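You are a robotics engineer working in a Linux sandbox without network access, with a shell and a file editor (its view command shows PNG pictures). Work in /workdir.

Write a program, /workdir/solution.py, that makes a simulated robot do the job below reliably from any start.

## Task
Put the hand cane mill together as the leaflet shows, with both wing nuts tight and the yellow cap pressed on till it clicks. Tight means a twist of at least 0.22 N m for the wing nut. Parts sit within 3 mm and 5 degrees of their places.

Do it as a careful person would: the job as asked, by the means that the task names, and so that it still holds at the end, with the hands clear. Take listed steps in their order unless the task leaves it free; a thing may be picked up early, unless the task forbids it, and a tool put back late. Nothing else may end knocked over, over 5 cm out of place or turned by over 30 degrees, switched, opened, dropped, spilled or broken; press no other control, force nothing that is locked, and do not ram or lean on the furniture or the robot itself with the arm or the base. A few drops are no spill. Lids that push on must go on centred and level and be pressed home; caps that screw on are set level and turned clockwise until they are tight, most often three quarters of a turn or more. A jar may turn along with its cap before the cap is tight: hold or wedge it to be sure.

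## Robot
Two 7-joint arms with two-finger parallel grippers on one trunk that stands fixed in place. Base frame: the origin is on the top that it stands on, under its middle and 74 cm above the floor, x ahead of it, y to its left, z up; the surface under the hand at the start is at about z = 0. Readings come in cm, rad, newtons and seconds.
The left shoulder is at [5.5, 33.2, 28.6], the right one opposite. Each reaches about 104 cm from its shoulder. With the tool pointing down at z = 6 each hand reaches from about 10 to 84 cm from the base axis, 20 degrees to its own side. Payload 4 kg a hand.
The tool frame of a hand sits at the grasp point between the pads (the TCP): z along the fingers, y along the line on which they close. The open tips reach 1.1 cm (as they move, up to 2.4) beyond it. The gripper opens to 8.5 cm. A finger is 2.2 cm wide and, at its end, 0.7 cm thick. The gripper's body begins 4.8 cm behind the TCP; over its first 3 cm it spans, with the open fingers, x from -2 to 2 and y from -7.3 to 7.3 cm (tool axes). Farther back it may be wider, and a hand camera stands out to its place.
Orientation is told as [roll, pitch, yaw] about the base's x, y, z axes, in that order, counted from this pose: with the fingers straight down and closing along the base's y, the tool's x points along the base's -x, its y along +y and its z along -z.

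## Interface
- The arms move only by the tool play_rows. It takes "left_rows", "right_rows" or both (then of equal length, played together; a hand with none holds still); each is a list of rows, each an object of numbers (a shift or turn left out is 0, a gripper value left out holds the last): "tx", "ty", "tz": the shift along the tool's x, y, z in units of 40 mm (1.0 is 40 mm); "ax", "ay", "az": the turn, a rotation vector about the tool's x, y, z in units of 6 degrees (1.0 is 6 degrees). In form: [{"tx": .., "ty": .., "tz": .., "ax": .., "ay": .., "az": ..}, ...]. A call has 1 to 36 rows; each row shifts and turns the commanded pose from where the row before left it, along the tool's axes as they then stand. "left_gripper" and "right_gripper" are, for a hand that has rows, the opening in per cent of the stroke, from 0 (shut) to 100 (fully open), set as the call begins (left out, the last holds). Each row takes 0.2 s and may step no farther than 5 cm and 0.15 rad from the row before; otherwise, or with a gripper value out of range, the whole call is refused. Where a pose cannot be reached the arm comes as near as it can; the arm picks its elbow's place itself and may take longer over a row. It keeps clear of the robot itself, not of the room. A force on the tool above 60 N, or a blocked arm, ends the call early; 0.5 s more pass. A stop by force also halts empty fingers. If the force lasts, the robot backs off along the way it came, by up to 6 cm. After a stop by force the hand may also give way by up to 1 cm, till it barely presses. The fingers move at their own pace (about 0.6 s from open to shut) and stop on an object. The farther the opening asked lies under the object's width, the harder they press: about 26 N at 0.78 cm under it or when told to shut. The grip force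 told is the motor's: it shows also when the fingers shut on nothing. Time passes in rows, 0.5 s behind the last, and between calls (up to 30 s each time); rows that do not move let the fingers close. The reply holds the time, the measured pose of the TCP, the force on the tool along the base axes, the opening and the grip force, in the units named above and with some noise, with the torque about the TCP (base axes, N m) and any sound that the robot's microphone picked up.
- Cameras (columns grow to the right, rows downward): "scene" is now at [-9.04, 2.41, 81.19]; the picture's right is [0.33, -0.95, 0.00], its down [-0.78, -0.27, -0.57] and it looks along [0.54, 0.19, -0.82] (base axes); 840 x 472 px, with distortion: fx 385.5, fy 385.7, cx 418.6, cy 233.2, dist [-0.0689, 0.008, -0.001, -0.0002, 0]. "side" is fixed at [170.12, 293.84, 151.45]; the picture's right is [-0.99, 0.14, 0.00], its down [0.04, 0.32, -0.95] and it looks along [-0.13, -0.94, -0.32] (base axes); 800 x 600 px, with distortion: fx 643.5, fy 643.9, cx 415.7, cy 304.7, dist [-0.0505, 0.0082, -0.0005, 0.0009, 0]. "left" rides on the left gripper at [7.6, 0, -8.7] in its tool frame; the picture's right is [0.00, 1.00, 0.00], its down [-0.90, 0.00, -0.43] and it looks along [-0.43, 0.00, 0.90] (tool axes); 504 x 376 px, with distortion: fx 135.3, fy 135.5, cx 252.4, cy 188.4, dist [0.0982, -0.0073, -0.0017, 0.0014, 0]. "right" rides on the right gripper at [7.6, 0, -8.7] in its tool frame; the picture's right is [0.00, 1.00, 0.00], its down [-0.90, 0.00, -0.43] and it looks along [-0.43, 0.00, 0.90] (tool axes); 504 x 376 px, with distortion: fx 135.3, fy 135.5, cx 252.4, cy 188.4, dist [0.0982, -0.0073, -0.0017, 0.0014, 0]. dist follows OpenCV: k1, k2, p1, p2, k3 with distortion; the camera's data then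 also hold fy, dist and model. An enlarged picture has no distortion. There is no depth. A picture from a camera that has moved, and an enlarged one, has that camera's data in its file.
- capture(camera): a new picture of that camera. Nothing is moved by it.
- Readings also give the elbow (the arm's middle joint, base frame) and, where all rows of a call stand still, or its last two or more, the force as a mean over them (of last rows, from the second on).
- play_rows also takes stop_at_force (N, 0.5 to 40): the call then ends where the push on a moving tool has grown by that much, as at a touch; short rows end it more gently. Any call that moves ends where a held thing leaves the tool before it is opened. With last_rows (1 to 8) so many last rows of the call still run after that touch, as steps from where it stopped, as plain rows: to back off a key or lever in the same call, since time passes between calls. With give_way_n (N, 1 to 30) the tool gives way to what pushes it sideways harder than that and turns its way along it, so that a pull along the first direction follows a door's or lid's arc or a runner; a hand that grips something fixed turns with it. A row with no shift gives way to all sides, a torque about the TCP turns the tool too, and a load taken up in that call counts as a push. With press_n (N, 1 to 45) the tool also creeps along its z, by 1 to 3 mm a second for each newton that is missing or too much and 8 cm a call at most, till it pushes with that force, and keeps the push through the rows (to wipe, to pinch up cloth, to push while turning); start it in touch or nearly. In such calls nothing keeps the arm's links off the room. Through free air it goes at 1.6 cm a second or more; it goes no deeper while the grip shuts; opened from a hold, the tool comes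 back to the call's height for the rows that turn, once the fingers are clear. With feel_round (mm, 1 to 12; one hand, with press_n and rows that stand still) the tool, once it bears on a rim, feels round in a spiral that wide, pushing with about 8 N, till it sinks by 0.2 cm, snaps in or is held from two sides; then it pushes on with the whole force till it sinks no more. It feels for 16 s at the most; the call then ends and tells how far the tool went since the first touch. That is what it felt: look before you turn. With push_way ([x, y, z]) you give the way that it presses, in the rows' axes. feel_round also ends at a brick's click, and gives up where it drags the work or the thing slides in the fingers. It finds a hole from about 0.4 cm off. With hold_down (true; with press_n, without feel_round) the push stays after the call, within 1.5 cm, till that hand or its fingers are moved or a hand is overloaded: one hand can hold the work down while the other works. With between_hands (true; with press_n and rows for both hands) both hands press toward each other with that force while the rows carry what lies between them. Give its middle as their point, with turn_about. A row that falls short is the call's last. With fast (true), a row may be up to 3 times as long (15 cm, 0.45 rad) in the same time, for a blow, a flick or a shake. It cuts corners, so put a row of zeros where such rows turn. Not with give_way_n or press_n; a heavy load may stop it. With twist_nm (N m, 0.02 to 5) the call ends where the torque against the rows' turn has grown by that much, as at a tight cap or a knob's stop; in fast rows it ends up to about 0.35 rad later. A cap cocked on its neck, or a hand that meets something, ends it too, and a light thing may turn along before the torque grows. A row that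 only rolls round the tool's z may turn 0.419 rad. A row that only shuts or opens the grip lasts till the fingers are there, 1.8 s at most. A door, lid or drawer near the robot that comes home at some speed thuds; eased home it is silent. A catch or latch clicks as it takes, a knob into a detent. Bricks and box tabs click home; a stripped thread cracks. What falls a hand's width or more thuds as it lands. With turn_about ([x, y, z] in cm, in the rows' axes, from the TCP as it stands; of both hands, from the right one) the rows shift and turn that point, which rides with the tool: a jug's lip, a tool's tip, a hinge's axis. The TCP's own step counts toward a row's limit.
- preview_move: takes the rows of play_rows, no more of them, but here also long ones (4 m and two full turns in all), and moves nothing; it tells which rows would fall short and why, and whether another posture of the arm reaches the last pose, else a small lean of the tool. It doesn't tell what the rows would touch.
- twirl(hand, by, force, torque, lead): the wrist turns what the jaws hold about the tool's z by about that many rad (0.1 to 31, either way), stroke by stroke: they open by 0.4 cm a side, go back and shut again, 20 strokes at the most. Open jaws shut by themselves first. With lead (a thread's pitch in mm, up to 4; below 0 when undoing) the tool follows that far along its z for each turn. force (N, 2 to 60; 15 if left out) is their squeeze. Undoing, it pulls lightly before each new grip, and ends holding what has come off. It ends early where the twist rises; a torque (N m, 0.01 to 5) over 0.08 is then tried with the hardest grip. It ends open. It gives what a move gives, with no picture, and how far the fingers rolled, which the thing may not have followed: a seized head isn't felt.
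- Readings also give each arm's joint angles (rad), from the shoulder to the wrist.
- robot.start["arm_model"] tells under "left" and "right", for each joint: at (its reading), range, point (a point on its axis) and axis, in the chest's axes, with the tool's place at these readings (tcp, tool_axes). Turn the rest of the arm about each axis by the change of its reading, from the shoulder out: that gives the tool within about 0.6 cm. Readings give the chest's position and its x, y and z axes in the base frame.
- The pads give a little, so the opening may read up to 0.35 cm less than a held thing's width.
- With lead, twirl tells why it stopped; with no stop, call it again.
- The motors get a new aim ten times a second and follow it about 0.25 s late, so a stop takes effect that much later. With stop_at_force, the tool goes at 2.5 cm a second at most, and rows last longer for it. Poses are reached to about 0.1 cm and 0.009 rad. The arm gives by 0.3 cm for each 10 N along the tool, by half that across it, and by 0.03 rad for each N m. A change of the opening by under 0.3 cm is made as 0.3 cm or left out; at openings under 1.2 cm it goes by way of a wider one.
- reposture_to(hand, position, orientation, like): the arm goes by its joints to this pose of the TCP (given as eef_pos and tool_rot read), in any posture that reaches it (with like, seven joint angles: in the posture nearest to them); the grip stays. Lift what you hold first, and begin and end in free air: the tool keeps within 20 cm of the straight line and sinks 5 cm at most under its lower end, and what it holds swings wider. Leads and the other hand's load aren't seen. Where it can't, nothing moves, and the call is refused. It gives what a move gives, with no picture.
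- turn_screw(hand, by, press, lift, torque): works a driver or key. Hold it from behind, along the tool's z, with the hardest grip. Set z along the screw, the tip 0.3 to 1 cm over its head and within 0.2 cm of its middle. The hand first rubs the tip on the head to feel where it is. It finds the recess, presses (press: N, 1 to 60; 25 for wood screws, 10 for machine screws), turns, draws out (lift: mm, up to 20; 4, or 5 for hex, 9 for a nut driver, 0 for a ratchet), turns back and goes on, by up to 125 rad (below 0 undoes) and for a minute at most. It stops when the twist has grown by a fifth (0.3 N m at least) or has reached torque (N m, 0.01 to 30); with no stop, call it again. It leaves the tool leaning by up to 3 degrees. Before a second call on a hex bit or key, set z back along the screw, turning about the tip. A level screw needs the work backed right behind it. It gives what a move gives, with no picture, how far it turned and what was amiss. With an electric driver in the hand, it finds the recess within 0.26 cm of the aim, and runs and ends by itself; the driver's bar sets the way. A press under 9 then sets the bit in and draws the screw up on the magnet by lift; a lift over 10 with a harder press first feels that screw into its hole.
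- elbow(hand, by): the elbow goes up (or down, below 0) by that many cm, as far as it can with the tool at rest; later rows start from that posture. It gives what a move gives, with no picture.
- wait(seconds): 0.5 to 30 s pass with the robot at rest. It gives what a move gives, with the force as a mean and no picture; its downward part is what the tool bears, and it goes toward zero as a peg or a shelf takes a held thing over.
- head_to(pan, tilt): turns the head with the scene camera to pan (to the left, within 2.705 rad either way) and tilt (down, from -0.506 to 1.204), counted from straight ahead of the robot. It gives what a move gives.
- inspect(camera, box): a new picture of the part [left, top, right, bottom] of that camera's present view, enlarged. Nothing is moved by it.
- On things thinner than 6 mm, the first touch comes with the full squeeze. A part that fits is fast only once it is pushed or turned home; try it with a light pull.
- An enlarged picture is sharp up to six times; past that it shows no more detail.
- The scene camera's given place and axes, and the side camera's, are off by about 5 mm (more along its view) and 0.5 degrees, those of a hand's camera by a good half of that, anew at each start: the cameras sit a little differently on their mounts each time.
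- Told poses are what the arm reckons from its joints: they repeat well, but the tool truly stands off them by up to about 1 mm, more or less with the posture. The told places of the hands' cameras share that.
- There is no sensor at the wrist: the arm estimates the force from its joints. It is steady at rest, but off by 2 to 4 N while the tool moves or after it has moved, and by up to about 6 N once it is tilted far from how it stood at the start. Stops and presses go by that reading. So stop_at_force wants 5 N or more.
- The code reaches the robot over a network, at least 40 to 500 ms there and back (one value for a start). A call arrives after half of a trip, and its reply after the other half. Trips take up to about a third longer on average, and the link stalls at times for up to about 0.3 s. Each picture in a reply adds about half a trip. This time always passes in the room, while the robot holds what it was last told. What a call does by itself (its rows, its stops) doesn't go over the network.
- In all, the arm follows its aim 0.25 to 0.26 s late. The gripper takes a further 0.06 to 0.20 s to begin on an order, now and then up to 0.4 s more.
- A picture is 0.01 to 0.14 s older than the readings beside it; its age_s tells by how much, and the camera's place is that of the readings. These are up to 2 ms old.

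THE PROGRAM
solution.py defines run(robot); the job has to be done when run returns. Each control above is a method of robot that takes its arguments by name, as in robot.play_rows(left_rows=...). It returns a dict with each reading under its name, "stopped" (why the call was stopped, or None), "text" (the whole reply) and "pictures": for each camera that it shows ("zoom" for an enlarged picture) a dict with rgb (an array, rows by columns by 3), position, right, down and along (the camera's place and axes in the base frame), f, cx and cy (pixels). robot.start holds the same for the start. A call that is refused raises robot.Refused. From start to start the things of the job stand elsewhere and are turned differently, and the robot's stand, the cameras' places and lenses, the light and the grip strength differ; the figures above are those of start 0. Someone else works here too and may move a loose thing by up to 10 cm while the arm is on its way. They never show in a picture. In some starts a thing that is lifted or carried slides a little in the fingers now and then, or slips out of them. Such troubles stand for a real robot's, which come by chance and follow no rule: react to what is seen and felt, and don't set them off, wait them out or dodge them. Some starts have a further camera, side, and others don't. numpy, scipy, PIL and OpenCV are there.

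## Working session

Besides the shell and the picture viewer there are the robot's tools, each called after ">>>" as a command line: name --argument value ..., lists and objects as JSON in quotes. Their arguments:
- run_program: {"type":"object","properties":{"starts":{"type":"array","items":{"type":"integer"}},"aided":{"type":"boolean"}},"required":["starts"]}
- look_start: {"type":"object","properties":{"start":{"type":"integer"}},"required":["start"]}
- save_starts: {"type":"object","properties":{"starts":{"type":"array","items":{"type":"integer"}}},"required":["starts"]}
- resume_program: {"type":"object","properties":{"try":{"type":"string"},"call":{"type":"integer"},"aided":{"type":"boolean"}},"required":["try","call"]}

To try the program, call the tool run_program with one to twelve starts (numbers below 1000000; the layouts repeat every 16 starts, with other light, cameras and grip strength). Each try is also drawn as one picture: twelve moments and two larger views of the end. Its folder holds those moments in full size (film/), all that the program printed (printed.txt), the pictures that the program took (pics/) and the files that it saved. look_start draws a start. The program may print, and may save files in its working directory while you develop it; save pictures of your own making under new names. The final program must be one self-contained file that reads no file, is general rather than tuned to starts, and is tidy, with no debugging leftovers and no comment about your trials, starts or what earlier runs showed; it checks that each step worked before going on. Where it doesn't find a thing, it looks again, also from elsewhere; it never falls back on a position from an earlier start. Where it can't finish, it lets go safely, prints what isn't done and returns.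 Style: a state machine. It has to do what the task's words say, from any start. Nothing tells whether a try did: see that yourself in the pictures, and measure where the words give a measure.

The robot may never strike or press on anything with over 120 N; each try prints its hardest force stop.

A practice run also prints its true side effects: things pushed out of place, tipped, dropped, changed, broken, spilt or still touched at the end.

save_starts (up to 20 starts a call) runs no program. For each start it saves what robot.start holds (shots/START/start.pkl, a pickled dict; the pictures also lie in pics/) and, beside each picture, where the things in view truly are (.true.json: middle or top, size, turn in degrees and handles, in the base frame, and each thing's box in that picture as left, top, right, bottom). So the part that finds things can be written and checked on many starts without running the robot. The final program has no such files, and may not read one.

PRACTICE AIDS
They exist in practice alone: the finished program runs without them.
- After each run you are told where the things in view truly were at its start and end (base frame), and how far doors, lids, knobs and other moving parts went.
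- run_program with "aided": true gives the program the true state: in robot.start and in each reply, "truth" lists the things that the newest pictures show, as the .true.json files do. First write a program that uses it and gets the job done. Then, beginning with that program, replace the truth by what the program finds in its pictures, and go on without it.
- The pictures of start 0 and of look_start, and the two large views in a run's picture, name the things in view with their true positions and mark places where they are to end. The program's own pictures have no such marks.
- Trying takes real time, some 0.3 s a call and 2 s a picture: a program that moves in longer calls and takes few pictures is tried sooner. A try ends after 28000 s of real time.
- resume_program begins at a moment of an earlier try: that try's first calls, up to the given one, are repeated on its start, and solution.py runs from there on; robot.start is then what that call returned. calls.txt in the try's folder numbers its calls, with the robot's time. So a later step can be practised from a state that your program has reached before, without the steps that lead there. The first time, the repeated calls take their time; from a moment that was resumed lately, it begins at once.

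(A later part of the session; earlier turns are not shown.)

View /tmp/m0.png

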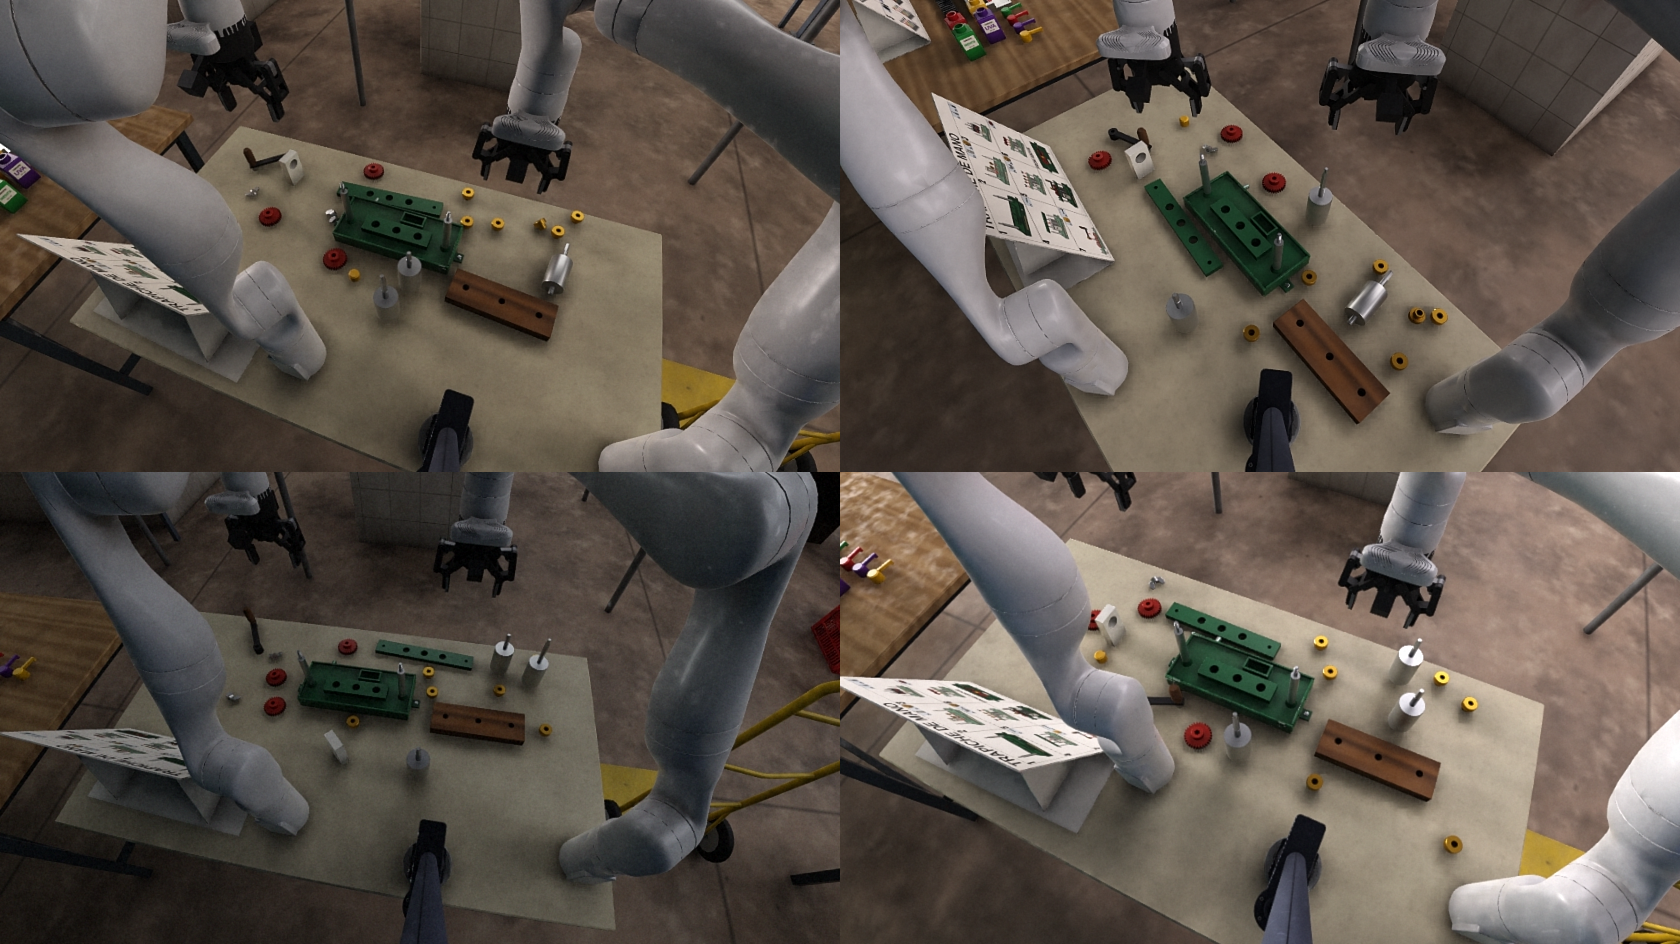

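View /tmp/m1.png

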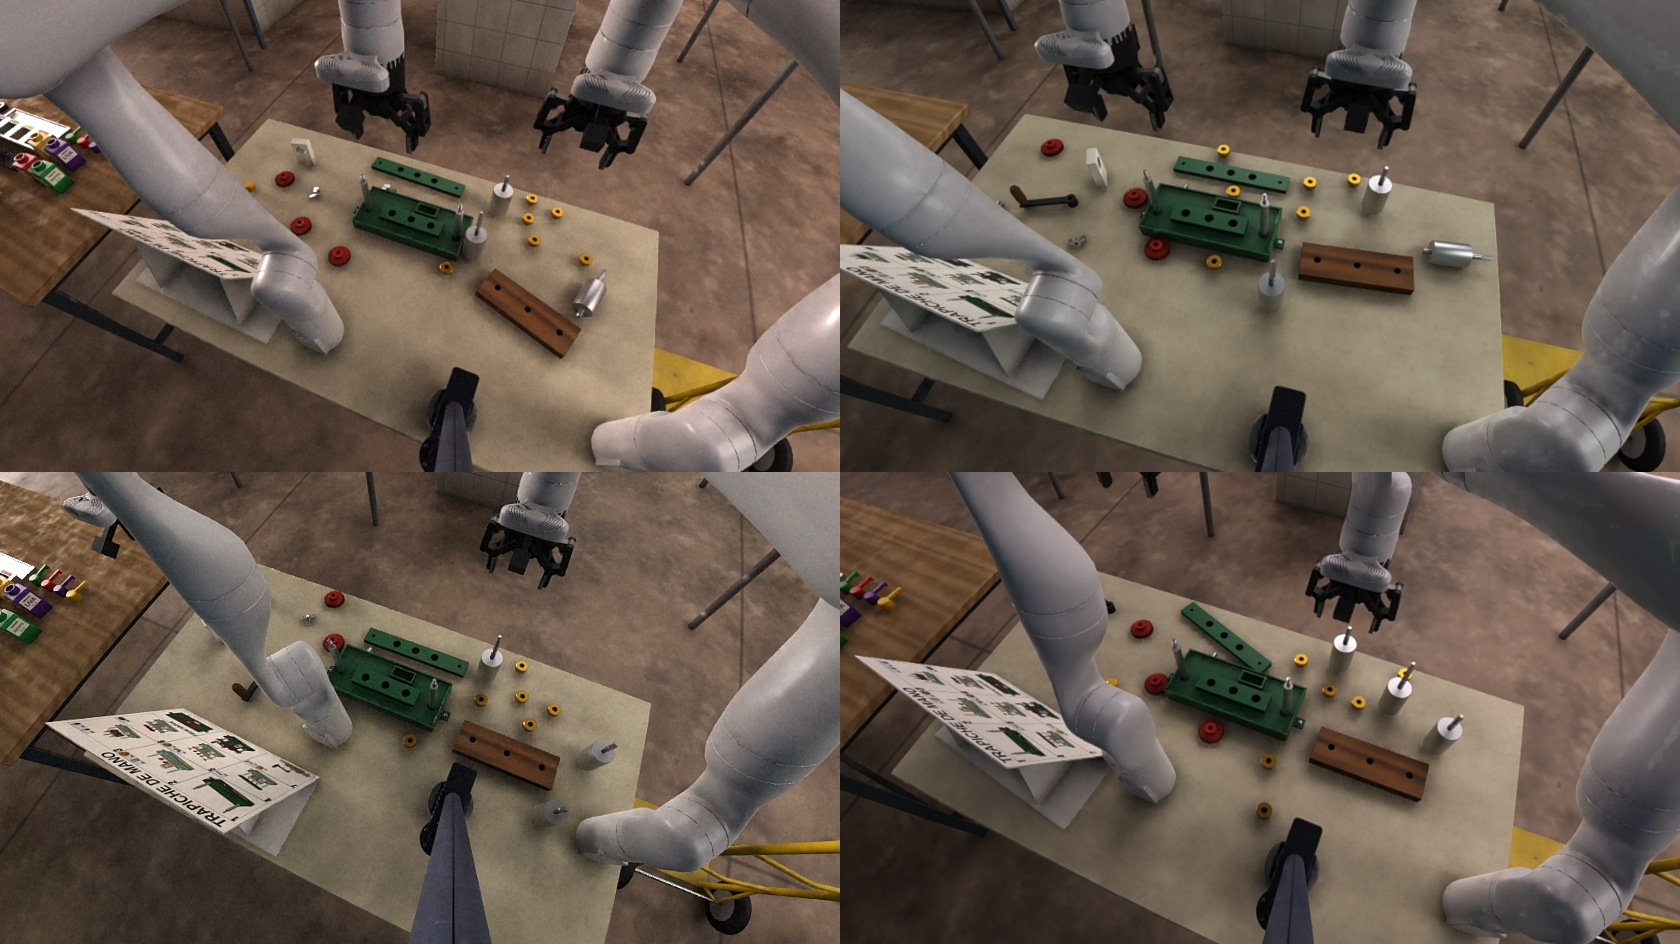

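View /tmp/m2.png

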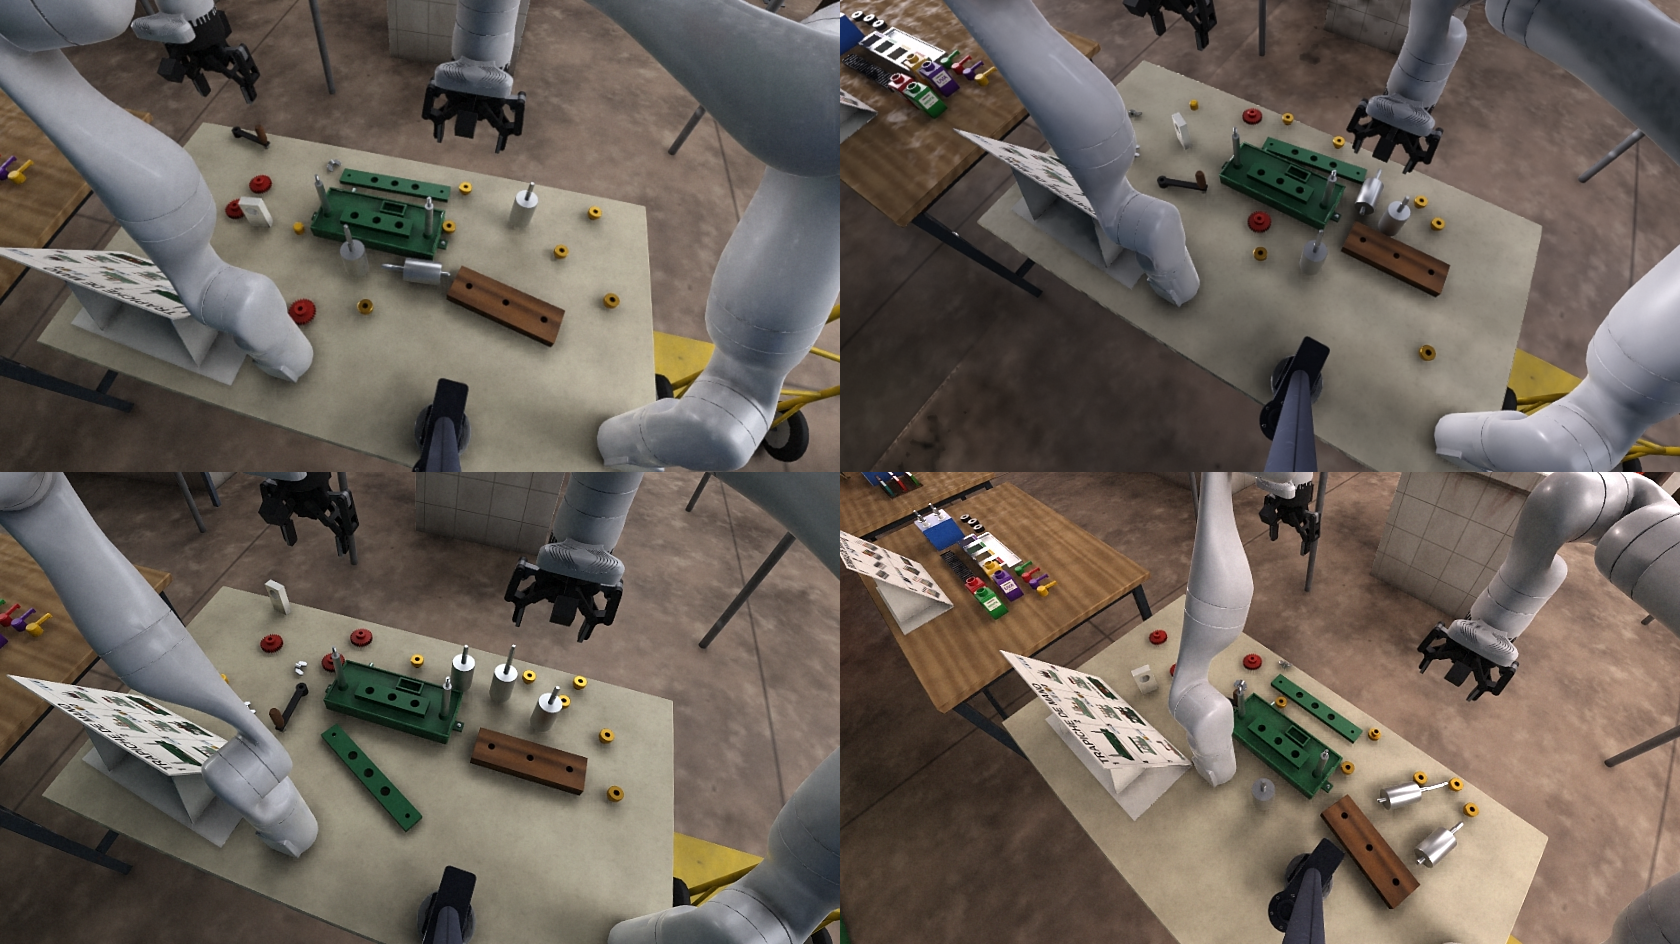

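View /tmp/m3.png

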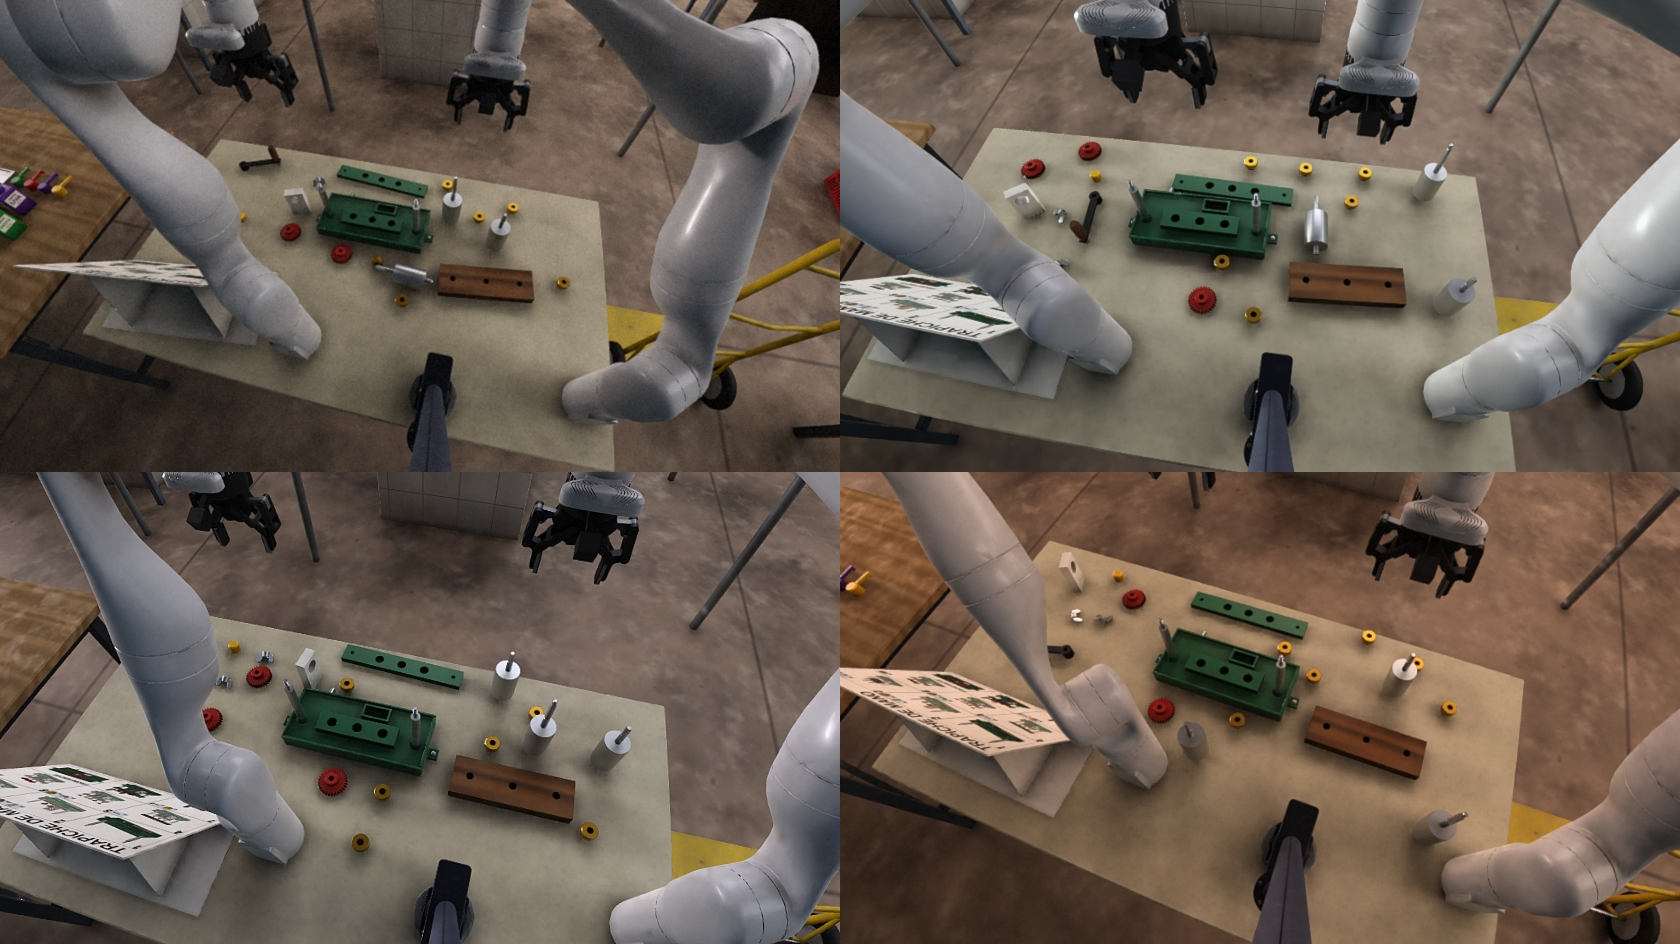

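```bash
cd /workdir; python3 -c "
import pickle, json, glob
for s in range(10,16):
    d=pickle.load(open(f'shots/{s}/start.pkl','rb'))
    print('==',s,d['left_eef_pos'],d['right_eef_pos'],d['head pan, tilt'],d['pictures']['left']['f'],d['pictures']['scene']['f'])
    seen={}
    for f in glob.glob(f'shots/{s}/pics/*.true.json'):
        for t in json.load(open(f))['things']:
            seen[(t['name'],tuple(t['centre']))]=t
    print('; '.join(f\"{seen[k]['name'][:7]} {seen[k]['centre'][:2]} {seen[k]['yaw']:.0f}\"+(f\" T{seen[k]['tilt']}\" if seen[k]['tilt'] else '') for k in sorted(seen)))
"
```

```text
== 10 [40.45, 36.33, 41.77] [37.6, -2.34, 38.73] [0.323, 0.983] 135.3 408.6
bearing [22.1, 23.7] -119; cane gu [61.1, 66.7] -104; crank [31.6, 47.2] -177; flanged [33.9, -26.7] 131; flanged [47.5, -23.7] 90; flanged [53.6, -13.0] 103; flanged [54.2, 23.8] 172; flanged [58.5, -3.9] -67; flanged [60.9, -16.2] 54; gear [47.8, 44.2] 76; gear [48.3, 62.6] -24; gear [57.9, 40.8] 49; long-sh [51.0, 1.8] -8; short-s [46.1, -8.9] -5; short-s [50.7, 11.5] 47; wing nu [43.3, 51.3] 9 T113
== 11 [49.77, 47.87, 34.79] [37.59, 1.66, 33.62] [0.719, 1.016] 135.3 332.9
bearing [36.5, 25.0] 90; cane gu [9.8, 65.7] 159; crank [20.6, 46.6] -68; flanged [26.7, 7.7] -75; flanged [30.8, 32.7] -104; flanged [36.4, -7.6] 23; flanged [37.3, -21.1] 5; flanged [40.1, 7.6] -146 T180; flanged [40.8, -15.5] -111; gear [20.0, 63.7] 154; gear [24.5, 79.5] 175; gear [37.0, 49.1] 165; long-sh [31.7, -7.9] -126 T90; short-s [6.7, 18.5] -147; short-s [25.2, -18.5] 75 T90; wing nu [28.4, 45.9] -78 T113
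== 12 [40.6, 42.63, 40.56] [45.96, 0.47, 37.83] [0.218, 1.014] 135.3 336.4
bearing [57.2, 27.5] 85; cane gu [41.5, 47.8] -69; crank [55.5, 68.4] -68; flanged [20.0, 11.6] -86; flanged [29.4, 20.6] -41 T64; flanged [33.4, -27.9] 58; flanged [49.2, -4.0] 31; flanged [54.7, -13.3] -122; flanged [59.0, 7.0] -105; gear [26.7, 67.0] -91; gear [29.8, 31.2] -32; gear [33.3, 47.8] 96; long-sh [47.5, 4.2] 77; short-s [26.7, 12.9] 176 T90; short-s [41.5, -9.2] 120; wing nu [41.9, 79.2] 179 T113
== 13 [32.2, 19.41, 42.17] [36.82, -7.7, 34.04] [0.134, 1.052] 135.3 408.9
bearing [46.9, 15.0] 89; cane gu [34.8, 61.2] -53; crank [34.4, 46.4] -174; flanged [16.4, 5.5] -89; flanged [27.1, 13.8] 49; flanged [46.3, -13.3] -74; flanged [54.6, -1.9] -173; flanged [54.8, 11.6] 86; flanged [55.2, -16.4] 154; gear [18.6, 16.6] -31; gear [46.8, 66.5] -164; gear [54.3, 53.7] 139; long-sh [51.3, -30.3] 179; short-s [23.5, -33.1] -30; short-s [38.9, -5.4] -86 T90; wing nu [34.6, 54.1] -132 T113
== 14 [46.32, 47.69, 33.76] [45.38, -6.86, 39.3] [0.25, 0.998] 135.3 430.0
bearing [50.3, 21.2] 87; cane gu [41.5, 40.2] -7; crank [42.6, 72.0] -165; flanged [8.4, 17.5] 164; flanged [18.8, 16.3] -159; flanged [20.7, -23.4] 9; flanged [34.5, -2.7] 61; flanged [41.4, 31.6] -88; flanged [44.1, -10.8] -37; gear [18.9, 26.9] -131; gear [25.7, 58.9] 77; gear [39.3, 53.0] 178; long-sh [36.4, -11.2] 49; short-s [36.3, -25.3] -43; short-s [48.1, -2.7] 19; wing nu [44.9, 53.9] -79 T113
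== 15 [42.08, 34.46, 40.01] [37.41, -3.95, 35.7] [0.356, 1.117] 135.3 410.0
bearing [48.8, 26.7] 91; cane gu [43.1, 72.2] -156; crank [22.3, 68.1] 105; flanged [21.1, 18.5] -120; flanged [37.1, 6.6] -61; flanged [39.7, -23.3] 46; flanged [41.8, 15.0] -85; flanged [48.2, -14.5] 11; flanged [51.7, -2.4] -50; gear [17.7, 52.6] 129; gear [18.0, 35.2] -135; gear [43.5, 55.7] -152; long-sh [12.0, -23.4] 66; short-s [12.2, 23.8] -105; short-s [40.3, -10.8] 62; wing nu [33.8, 66.8] 43 T113
```

```bash
cd /workdir; cat > solution.py <<'EOF'
import numpy as np, time
from PIL import Image
def run(robot):
    t=time.time()
    r=robot.inspect(camera="scene", box=[40,230,330,380])
    print(r['text']); print({k:(v if k!='rgb' else v.shape) for k,v in r['pictures']['zoom'].items()}); print(time.time()-t)
    r=robot.capture(camera="left")
    print(r['text'])
    r=robot.inspect(camera="left", box=[100,0,350,180])
    print(r['text']); print({k:(v if k!='rgb' else v.shape) for k,v in r['pictures']['zoom'].items()}); print(time.time()-t)
    r=robot.inspect(camera="scene", box=[320,150,480,270])
    r=robot.play_rows(left_rows=[{"tz":-0.5}]*4)
    print(r['text'], r.keys(), r['pictures'].keys()); print(time.time()-t)
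    r=robot.preview_move(left_rows=[{"tz":-0.5},{"tx":-20}])
    print(r['text'], r.keys())
    r=robot.head_to(pan=1.4,tilt=1.1)
    print(r['text'], r.keys(), r['pictures'].keys()); print(time.time()-t)
    print(dir(robot))
EOF
```

```text
(no output)
```

>>> run_program --starts '[6]'

```text
start 6: the program ran to its end; ended at 5 s after 7 calls; force stops 0; side effects: none; picture: runs/002_start6/film.png
truly, at the start (base frame, cm): flanged bush middle [26.7, 2.0, 1.3], turned -22.0 degrees; flanged bush middle [10.1, 14.0, 1.3], turned -170.0 degrees; flanged bush middle [31.7, -7.2, 1.3], turned -145.0 degrees; flanged bush middle [31.5, -15.6, 1.3], turned 44.0 degrees; flanged bush middle [40.1, -4.6, 1.3], turned -161.0 degrees; flanged bush middle [25.2, -11.1, 1.3], turned -140.0 degrees; short-shaft roller middle [5.9, -19.9, 7.7], turned -90.0 degrees; gear middle [27.6, 44.9, 1.2], turned -73.0 degrees; long-shaft roller middle [34.4, 3.3, 9.4], turned -119.0 degrees; gear middle [41.1, 52.2, 1.2], turned -157.0 degrees; short-shaft roller middle [22.1, -26.2, 7.7], turned -106.0 degrees; gear middle [16.0, 48.9, 1.2], turned -100.0 degrees; bearing plate middle [33.8, 23.0, 0.7], turned 91.0 degrees; crank middle [9.7, 57.2, 3.9], turned 180.0 degrees; cane guide middle [17.1, 75.9, 4.5], turned 58.0 degrees; wing nut middle [30.6, 79.4, 0.7], turned 5.0 degrees
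truly, at the end (base frame, cm): flanged bush middle [26.7, 2.0, 1.3], turned -22.0 degrees; flanged bush middle [10.1, 14.0, 1.3], turned -170.0 degrees; flanged bush middle [31.7, -7.2, 1.3], turned -145.0 degrees; flanged bush middle [31.5, -15.6, 1.3], turned 44.0 degrees; flanged bush middle [40.1, -4.6, 1.3], turned -161.0 degrees; flanged bush middle [25.2, -11.1, 1.3], turned -140.0 degrees; short-shaft roller middle [5.9, -19.9, 7.7], turned -90.0 degrees; gear middle [27.6, 44.9, 1.2], turned -73.0 degrees; long-shaft roller middle [34.4, 3.3, 9.4], turned -119.0 degrees; gear middle [41.1, 52.2, 1.2], turned -157.0 degrees; short-shaft roller middle [22.1, -26.2, 7.7], turned -106.0 degrees; gear middle [16.0, 48.9, 1.2], turned -100.0 degrees; bearing plate middle [33.8, 23.0, 0.7], turned 91.0 degrees; crank middle [9.7, 57.2, 3.9], turned 180.0 degrees; cane guide middle [17.1, 75.9, 4.5], turned 58.0 degrees; wing nut middle [30.6, 79.4, 0.7], turned 5.0 degrees
1.222]
chest position: [-0.0, -0.01, 28.57]
chest axes: [[1.0, 0.0, 0.0], [0.0, 1.0, 0.0], [0.0, 0.0, 1.0]]
head pan, tilt: [0.403, 1.171] dict_keys(['stopped', 'text', 'clock', 'left_eef_pos', 'left_tool_rot', 'left_contact_force', 'left_torque', 'left_grip_width', 'left_finger_force', 'left_joint angles', 'left_elbow', 'right_eef_pos', 'right_tool_rot', 'right_contact_force', 'right_torque', 'right_grip_width', 'right_finger_force', 'right_joint angles', 'right_elbow', "left joints allow a turn about the tool's z of", 'chest position', 'chest axes', 'head pan, tilt', 'pictures']) dict_keys([])
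4.328806638717651
left hand would fall short: row 2 (row 2: joint 6 at its end (1 is at the shoulder); short by 44.6 cm and 0.0 rad; no clear posture reaches the last pose from here) dict_keys(['stopped', 'text', 'left hand would fall short', 'pictures'])
clock: 5.0
left_eef_pos: [16.8, 66.2, 40.85]
left_tool_rot: [0.0, 0.0, 0.002]
left_contact_force: [-2.3, -2.0, 0.9]
left_torque: [0.43, -0.31, 0.24]
left_grip_width: 8.52
left_finger_force: 0.1
left_joint angles: [-0.993, 0.079, 0.298, 1.454, -0.023, 1.613, -1.854]
left_elbow: [7.41, 36.18, 70.52]
right_eef_pos: [37.36, 4.33, 33.71]
right_tool_rot: [0.002, -0.002, 0.0]
right_contact_force: [-0.1, 0.1, 0.1]
right_torque: [0.0, 0.01, 0.0]
right_grip_width: 8.52
right_finger_force: 0.0
right_joint angles: [0.873, 0.424, 0.005, 1.218, -0.002, 1.497, 2.274]
right_elbow: [17.59, -20.1, 66.89]
chest position: [-0.0, -0.01, 28.57]
chest axes: [[1.0, 0.0, 0.0], [0.0, 1.0, 0.0], [0.0, 0.0, 1.0]]
head pan, tilt: [1.4, 1.101] dict_keys(['stopped', 'text', 'clock', 'left_eef_pos', 'left_tool_rot', 'left_contact_force', 'left_torque', 'left_grip_width', 'left_finger_force', 'left_joint angles', 'left_elbow', 'right_eef_pos', 'right_tool_rot', 'right_contact_force', 'right_torque', 'right_grip_width', 'right_finger_force', 'right_joint angles', 'right_elbow', 'chest position', 'chest axes', 'head pan, tilt', 'pictures']) dict_keys([])
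6.238269567489624
['Refused', '__class__', '__copy__', '__deepcopy__', '__delattr__', '__dict__', '__dir__', '__doc__', '__eq__', '__firstlineno__', '__format__', '__ge__', '__getattr__', '__getattribute__', '__getstate__', '__gt__', '__hash__', '__init__', '__init_subclass__', '__le__', '__lt__', '__module__', '__ne__', '__new__', '__reduce__', '__reduce_ex__', '__repr__', '__setattr__', '__sizeof__', '__static_attributes__', '__str__', '__subclasshook__', '__weakref__', '_answer', '_n', 'start']
```

```bash
cd /workdir; ls -R runs/002_start6; cat runs/002_start6/calls.txt; head -60 runs/002_start6/printed.txt | cut -c1-600; cat runs/002_start6/pics/*zoom*.json
```

```text
runs/002_start6:
calls.txt
film
film.png
pics
printed.txt
solution.py

runs/002_start6/film:
00_0s.png
01_0s.png
02_0s.png
03_0s.png
04_0s.png
05_0s.png
06_5s.png
07_5s.png
08_5s.png
09_5s.png
10_5s.png
11_5s.png

runs/002_start6/pics:
000_left.json
000_left.png
000_right.json
000_right.png
000_scene.json
000_scene.png
000_side.json
000_side.png
001_zoom.json
001_zoom.png
002_left.json
002_left.png
003_zoom.json
003_zoom.png
004_zoom.json
004_zoom.png
1 0.2 s inspect
2 0.5 s capture
3 0.9 s inspect
4 1.2 s inspect
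5 2.9 s play_rows
6 3.1 s preview_move
7 5.0 s head_to
2.55 times; it has an f, cx and cy of its own
{'position': array([-10.52,   2.33,  79.84]), 'right': array([ 0.3919, -0.92  ,  0.    ]), 'down': array([-0.8472, -0.3609, -0.3899]), 'along': array([ 0.3587,  0.1528, -0.9209]), 'f': 868.6, 'cx': 1066.7, 'cy': 33.6, 'age_s': 0.112, 'rgb': (475, 840, 3)}
0.8556108474731445
taken
2.17 times; it has an f, cx and cy of its own
{'position': array([ 9.23, 66.33, 41.44]), 'right': array([-9.0e-04,  1.0e+00,  1.9e-03]), 'down': array([0.9026, 0.    , 0.4304]), 'along': array([ 0.4304,  0.002 , -0.9026]), 'f': 293.1, 'cx': 302.1, 'cy': 362.2, 'age_s': 0.106, 'rgb': (376, 504, 3)}
2.1069092750549316
clock: 2.9
left_eef_pos: [16.82, 66.24, 40.93]
left_tool_rot: [0.002, 0.0, 0.0]
left_contact_force: [-2.1, -1.8, 0.8]
left_torque: [0.42, -0.3, 0.22]
left_grip_width: 8.52
left_finger_force: 0.1
left_joint angles: [-0.991, 0.077, 0.298, 1.454, -0.023, 1.613, -1.854]
left_elbow: [7.41, 36.18, 70.52]
right_eef_pos: [37.36, 4.34, 33.71]
right_tool_rot: [0.002, -0.002, 0.0]
right_contact_force: [0.1, 0.0, 0.0]
right_torque: [-0.01, 0.01, 0.01]
right_grip_width: 8.52
right_finger_force: 0.0
right_joint angles: [0.873, 0.424, 0.005, 1.218, -0.002, 1.497, 2.274]
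right_elbow: [17.59, -20.1, 66.89]
left joints allow a turn about the tool's z of: [4.887, -1.222]
chest position: [-0.0, -0.01, 28.57]
chest axes: [[1.0, 0.0, 0.0], [0.0, 1.0, 0.0], [0.0, 0.0, 1.0]]
head pan, tilt: [0.403, 1.171] dict_keys(['stopped', 'text', 'clock', 'left_eef_pos', 'left_tool_rot', 'left_contact_force', 'left_torque', 'left_grip_width', 'left_finger_force', 'left_joint angles', 'left_elbow', 'right_eef_pos', 'right_tool_rot', 'right_contact_force', 'right_torque', 'right_grip_width', 'right_finger_force', 'right_joint angles', 'right_elbow', "left joints allow a turn about the tool's z of", 'chest position', 'chest axes', 'head pan, tilt', 'pictures']) dict_keys([])
4.328806638717651
left hand would fall short: row 2 (row 2: joint 6 at its end (1 is at the shoulder); short by 44.6 cm and 0.0 rad; no clear posture reaches the last pose from here) dict_keys(['stopped', 'text', 'left hand would fall short', 'pictures'])
clock: 5.0
left_eef_pos: [16.8, 66.2, 40.85]
left_tool_rot: [0.0, 0.0, 0.002]
left_contact_force: [-2.3, -2.0, 0.9]
left_torque: [0.43, -0.31, 0.24]
left_grip_width: 8.52
left_finger_force: 0.1
left_joint angles: [-0.993, 0.079, 0.298, 1.454, -0.023, 1.613, -1.854]
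left_elbow: [7.41, 36.18, 70.52]
right_eef_pos: [37.36, 4.33, 33.71]
right_tool_rot: [0.002, -0.002, 0.0]
right_contact_force: [-0.1, 0.1, 0.1]
right_torque: [0.0, 0.01, 0.0]
right_grip_width: 8.52
right_finger_force: 0.0
right_joint angles: [0.873, 0.424, 0.005, 1.218, -0.002, 1.497, 2.274]
right_elbow: [17.59, -20.1, 66.89]
chest position: [-0.0, -0.01, 28.57]
chest axes: [[1.0, 0.0, 0.0], [0.0, 1.0, 0.0], [0.0, 0.0, 1.0]]
head pan, tilt: [1.4, 1.101] dict_keys(['stopped', 'text', 'clock', 'left_eef_pos', 'left_tool_rot', 'left_contact_force', 'left_torque', 'left_grip_width', 'left_finger_force', 'left_joint angles', 'left_elbow', 'right_eef_pos', 'right_tool_rot', 'right_contact_force', 'right_torque', 'right_grip_width', 'right_finger_force', 'right_joint angles', 'right_elbow', 'chest position', 'chest axes', 'head pan, tilt', 'pictures']) dict_keys([])
6.238269567489624
['Refused', '__class__', '__copy__', '__deepcopy__', '__delattr__', '__dict__', '__dir__', '__doc__', '__eq__', '__firstlineno__', '__format__', '__ge__', '__getattr__', '__getattribute__', '__getstate__', '__gt__', '__hash__', '__init__', '__init_subclass__', '__le__', '__lt__', '__module__', '__ne__', '__new__', '__reduce__', '__reduce_ex__', '__repr__', '__setattr__', '__sizeof__', '__static_attributes__', '__str__', '__subclasshook__', '__weakref__', '_answer', '_n', 'start']
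{"position": [-10.52, 2.33, 79.84], "right": [0.3919, -0.92, 0.0], "down": [-0.8472, -0.3609, -0.3899], "along": [0.3587, 0.1528, -0.9209], "f": 868.6, "cx": 1066.7, "cy": 33.6, "age_s": 0.112}{"position": [9.23, 66.33, 41.44], "right": [-0.0009, 1.0, 0.0019], "down": [0.9026, 0.0, 0.4304], "along": [0.4304, 0.002, -0.9026], "f": 293.1, "cx": 302.1, "cy": 362.2, "age_s": 0.106}{"position": [-10.52, 2.33, 79.84], "right": [0.3919, -0.92, 0.0], "down": [-0.8472, -0.3609, -0.3899], "along": [0.3587, 0.1528, -0.9209], "f": 1337.3, "cx": 494.0, "cy": 328.9, "age_s": 0.085}
```

View /workdir/runs/002_start6/pics/001_zoom.png

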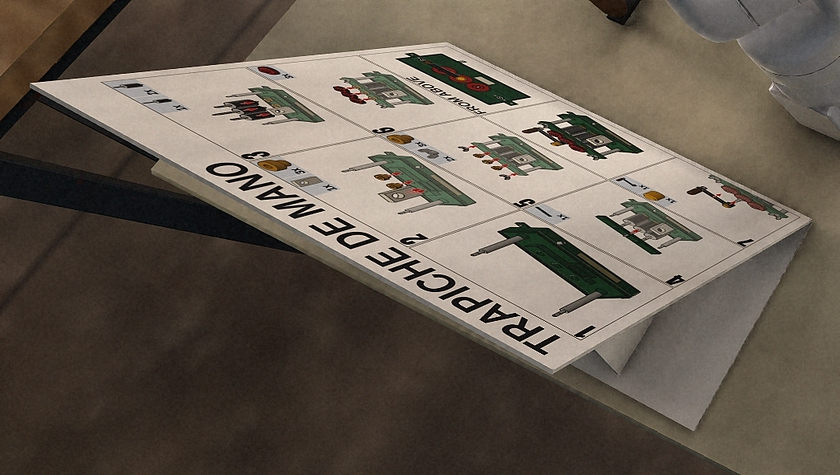

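View /workdir/runs/002_start6/pics/004_zoom.png

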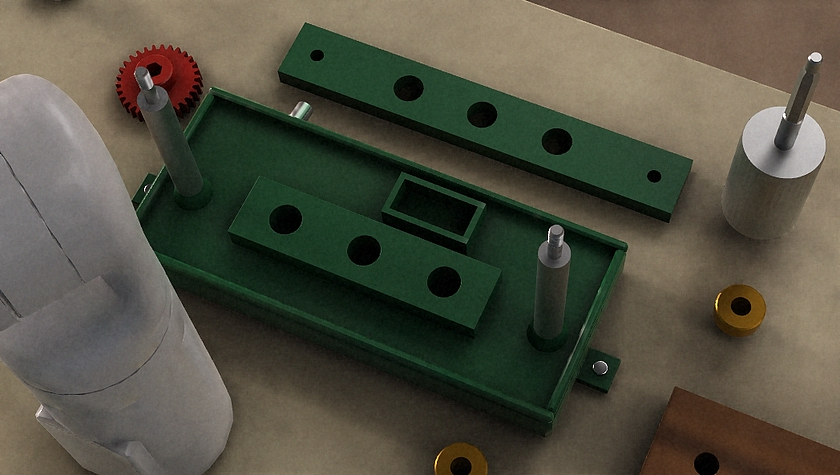

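View /workdir/runs/002_start6/film.png

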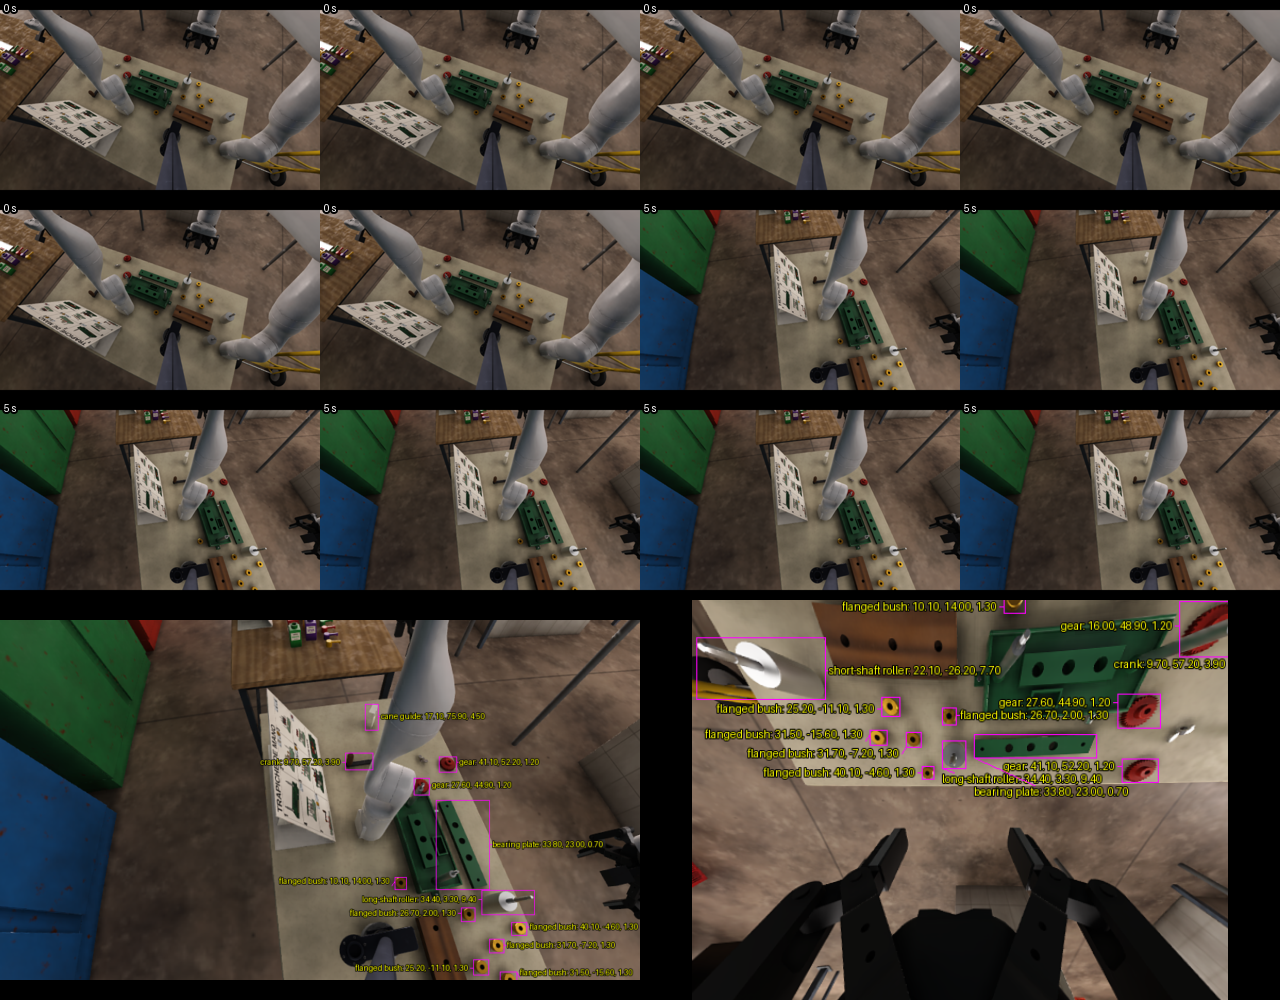

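```bash
mkdir -p /workdir/dev; cd /workdir; cat > dev/lib0.py <<'EOF'
import numpy as np, time, math, pickle, json
from scipy.spatial.transform import Rotation as Rot
R0=np.diag([-1.,1.,-1.])
def rot_of(rpy): return Rot.from_euler('xyz',rpy).as_matrix()@R0
def rpy_of(R): return Rot.from_matrix(R@R0.T).as_euler('xyz').tolist()
def Rx(a): return Rot.from_rotvec([a,0,0]).as_matrix()
def Ry(a): return Rot.from_rotvec([0,a,0]).as_matrix()
def Rz(a): return Rot.from_rotvec([0,0,a]).as_matrix()
class Arm:
    def __init__(s,robot,side):
        s.robot=robot; s.side=side; s.last=robot.start; s.sync()
    def meas(s):
        return np.array(s.last[s.side+'_eef_pos'],float), rot_of(s.last[s.side+'_tool_rot'])
    def sync(s): s.P,s.R=s.meas()
    def rows(s,P,R,step=4.0,ang=0.14):
        rv=Rot.from_matrix(s.R.T@R).as_rotvec(); d=np.array(P,float)-s.P
        n=max(1,int(math.ceil(max(np.linalg.norm(d)/step,np.linalg.norm(rv)/ang))))
        out=[]
        for i in range(n):
            t=s.R.T@(d/n)/4.0; a=rv/n/math.radians(6)
            out.append(dict(tx=float(t[0]),ty=float(t[1]),tz=float(t[2]),ax=float(a[0]),ay=float(a[1]),az=float(a[2])))
            s.R=s.R@Rot.from_rotvec(rv/n).as_matrix()
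        s.P=np.array(P,float)
        return out
    def go(s,P,R=None,grip=None,step=4.0,ang=0.14,**kw):
        rows=s.rows(P,s.R if R is None else R,step,ang)
        for i in range(0,len(rows),36):
            a={s.side+'_rows':rows[i:i+36]}
            if grip is not None: a[s.side+'_gripper']=grip
            s.last=s.robot.play_rows(**a,**kw)
            if s.last['stopped']: print('STOP',s.last['stopped']); s.sync(); break
        P2,R2=s.meas()
        print(s.side,'cmd',s.P.round(2),'err',(P2-s.P).round(2),np.round(Rot.from_matrix(R2@s.R.T).as_rotvec(),3),'F',s.last[s.side+'_contact_force'],'w',s.last[s.side+'_grip_width'],'q',s.last[s.side+'_joint angles'],'t',s.last['clock'])
        return s.last
def project(pic,P):
    d=np.asarray(P,float)-pic['position']
    x=d@pic['right']/(d@pic['along']); y=d@pic['down']/(d@pic['along'])
    if 'dist' in pic:
        k1,k2,p1,p2,k3=pic['dist']; r2=x*x+y*y; k=1+k1*r2+k2*r2*r2+k3*r2**3
        x,y=x*k+2*p1*x*y+p2*(r2+2*x*x), y*k+p1*(r2+2*y*y)+2*p2*x*y
    return np.stack([pic['cx']+pic['f']*x,pic['cy']+pic.get('fy',pic['f'])*y],-1)
EOF
cat dev/lib0.py > solution.py; cat >> solution.py <<'EOF'
def run(robot):
    L=Arm(robot,'left')
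    L.go([22,55,42],R0)
    L.go([14,50,36],Ry(0.9)@R0)
    r=robot.capture(camera='left')
    L.go([12,50,36],Ry(1.25)@R0)
    r=robot.capture(camera='left')
    r=robot.inspect(camera='left',box=[126,94,378,282])
EOF
```

```text
(no output)
```

>>> run_program --starts '[6]'

```text
start 6: the program ran to its end; ended at 6 s after 6 calls; force stops 0; side effects: none; picture: runs/003_start6/film.png
truly, at the start (base frame, cm): flanged bush middle [26.7, 2.0, 1.3], turned -22.0 degrees; flanged bush middle [10.1, 14.0, 1.3], turned -170.0 degrees; flanged bush middle [31.7, -7.2, 1.3], turned -145.0 degrees; flanged bush middle [31.5, -15.6, 1.3], turned 44.0 degrees; flanged bush middle [40.1, -4.6, 1.3], turned -161.0 degrees; flanged bush middle [25.2, -11.1, 1.3], turned -140.0 degrees; short-shaft roller middle [5.9, -19.9, 7.7], turned -90.0 degrees; gear middle [27.6, 44.9, 1.2], turned -73.0 degrees; long-shaft roller middle [34.4, 3.3, 9.4], turned -119.0 degrees; gear middle [41.1, 52.2, 1.2], turned -157.0 degrees; short-shaft roller middle [22.1, -26.2, 7.7], turned -106.0 degrees; gear middle [16.0, 48.9, 1.2], turned -100.0 degrees; bearing plate middle [33.8, 23.0, 0.7], turned 91.0 degrees; crank middle [9.7, 57.2, 3.9], turned 180.0 degrees; cane guide middle [17.1, 75.9, 4.5], turned 58.0 degrees; wing nut middle [30.6, 79.4, 0.7], turned 5.0 degrees
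truly, at the end (base frame, cm): flanged bush middle [26.7, 2.0, 1.3], turned -22.0 degrees; flanged bush middle [10.1, 14.0, 1.3], turned -170.0 degrees; flanged bush middle [31.7, -7.2, 1.3], turned -145.0 degrees; flanged bush middle [31.5, -15.6, 1.3], turned 44.0 degrees; flanged bush middle [40.1, -4.6, 1.3], turned -161.0 degrees; flanged bush middle [25.2, -11.1, 1.3], turned -140.0 degrees; short-shaft roller middle [5.9, -19.9, 7.7], turned -90.0 degrees; gear middle [27.6, 44.9, 1.2], turned -73.0 degrees; long-shaft roller middle [34.4, 3.3, 9.4], turned -119.0 degrees; gear middle [41.1, 52.2, 1.2], turned -157.0 degrees; short-shaft roller middle [22.1, -26.2, 7.7], turned -106.0 degrees; gear middle [16.0, 48.9, 1.2], turned -100.0 degrees; bearing plate middle [33.8, 23.0, 0.7], turned 91.0 degrees; crank middle [9.7, 57.2, 3.9], turned 180.0 degrees; cane guide middle [17.1, 75.9, 4.5], turned 58.0 degrees; wing nut middle [30.6, 79.4, 0.7], turned 5.0 degrees
left cmd [22. 55. 42.] err [-0.08 -0.04  0.05] [ 0.002  0.    -0.   ] F [-2.2, -0.6, 2.6] w 8.52 q [-0.817, -0.106, 0.112, 1.595, 0.014, 1.651, -2.213] t 1.6
left cmd [14. 50. 36.] err [-0.06  0.01  0.  ] [ 0.007  0.002 -0.001] F [-1.1, -1.3, 2.5] w 8.52 q [-0.569, 0.209, -0.099, 1.845, 0.407, 1.911, -2.714] t 3.8
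left cmd [12. 50. 36.] err [-0.05  0.02  0.  ] [ 0.002  0.002 -0.004] F [-0.6, 0.2, 2.7] w 8.52 q [-0.457, 0.4, -0.01, 1.929, 0.473, 1.988, -2.793] t 5.5
```

```bash
cd /workdir; cat > dev/mont.py <<'EOF'
import sys
from PIL import Image, ImageDraw
def mont(files,out,cols=2,scale=1.0,label=True):
    ims=[Image.open(f).convert('RGB') for f in files]
    ims=[i.resize((int(i.width*scale),int(i.height*scale)),Image.LANCZOS) if scale!=1 else i for i in ims]
    w=max(i.width for i in ims); h=max(i.height for i in ims)
    M=Image.new('RGB',(w*cols,h*((len(ims)+cols-1)//cols)))
    for k,i in enumerate(ims):
        if label: ImageDraw.Draw(i).text((3,3),files[k].split('/')[-1],fill=(0,255,255))
        M.paste(i,((k%cols)*w,(k//cols)*h))
    M.save(out)
if __name__=='__main__':
    mont(sys.argv[4:],sys.argv[1],int(sys.argv[2]),float(sys.argv[3]))
EOF
python3 dev/mont.py /tmp/a.png 3 1 runs/003_start6/pics/00[1-9]*.png
```

```text
(no output)
```

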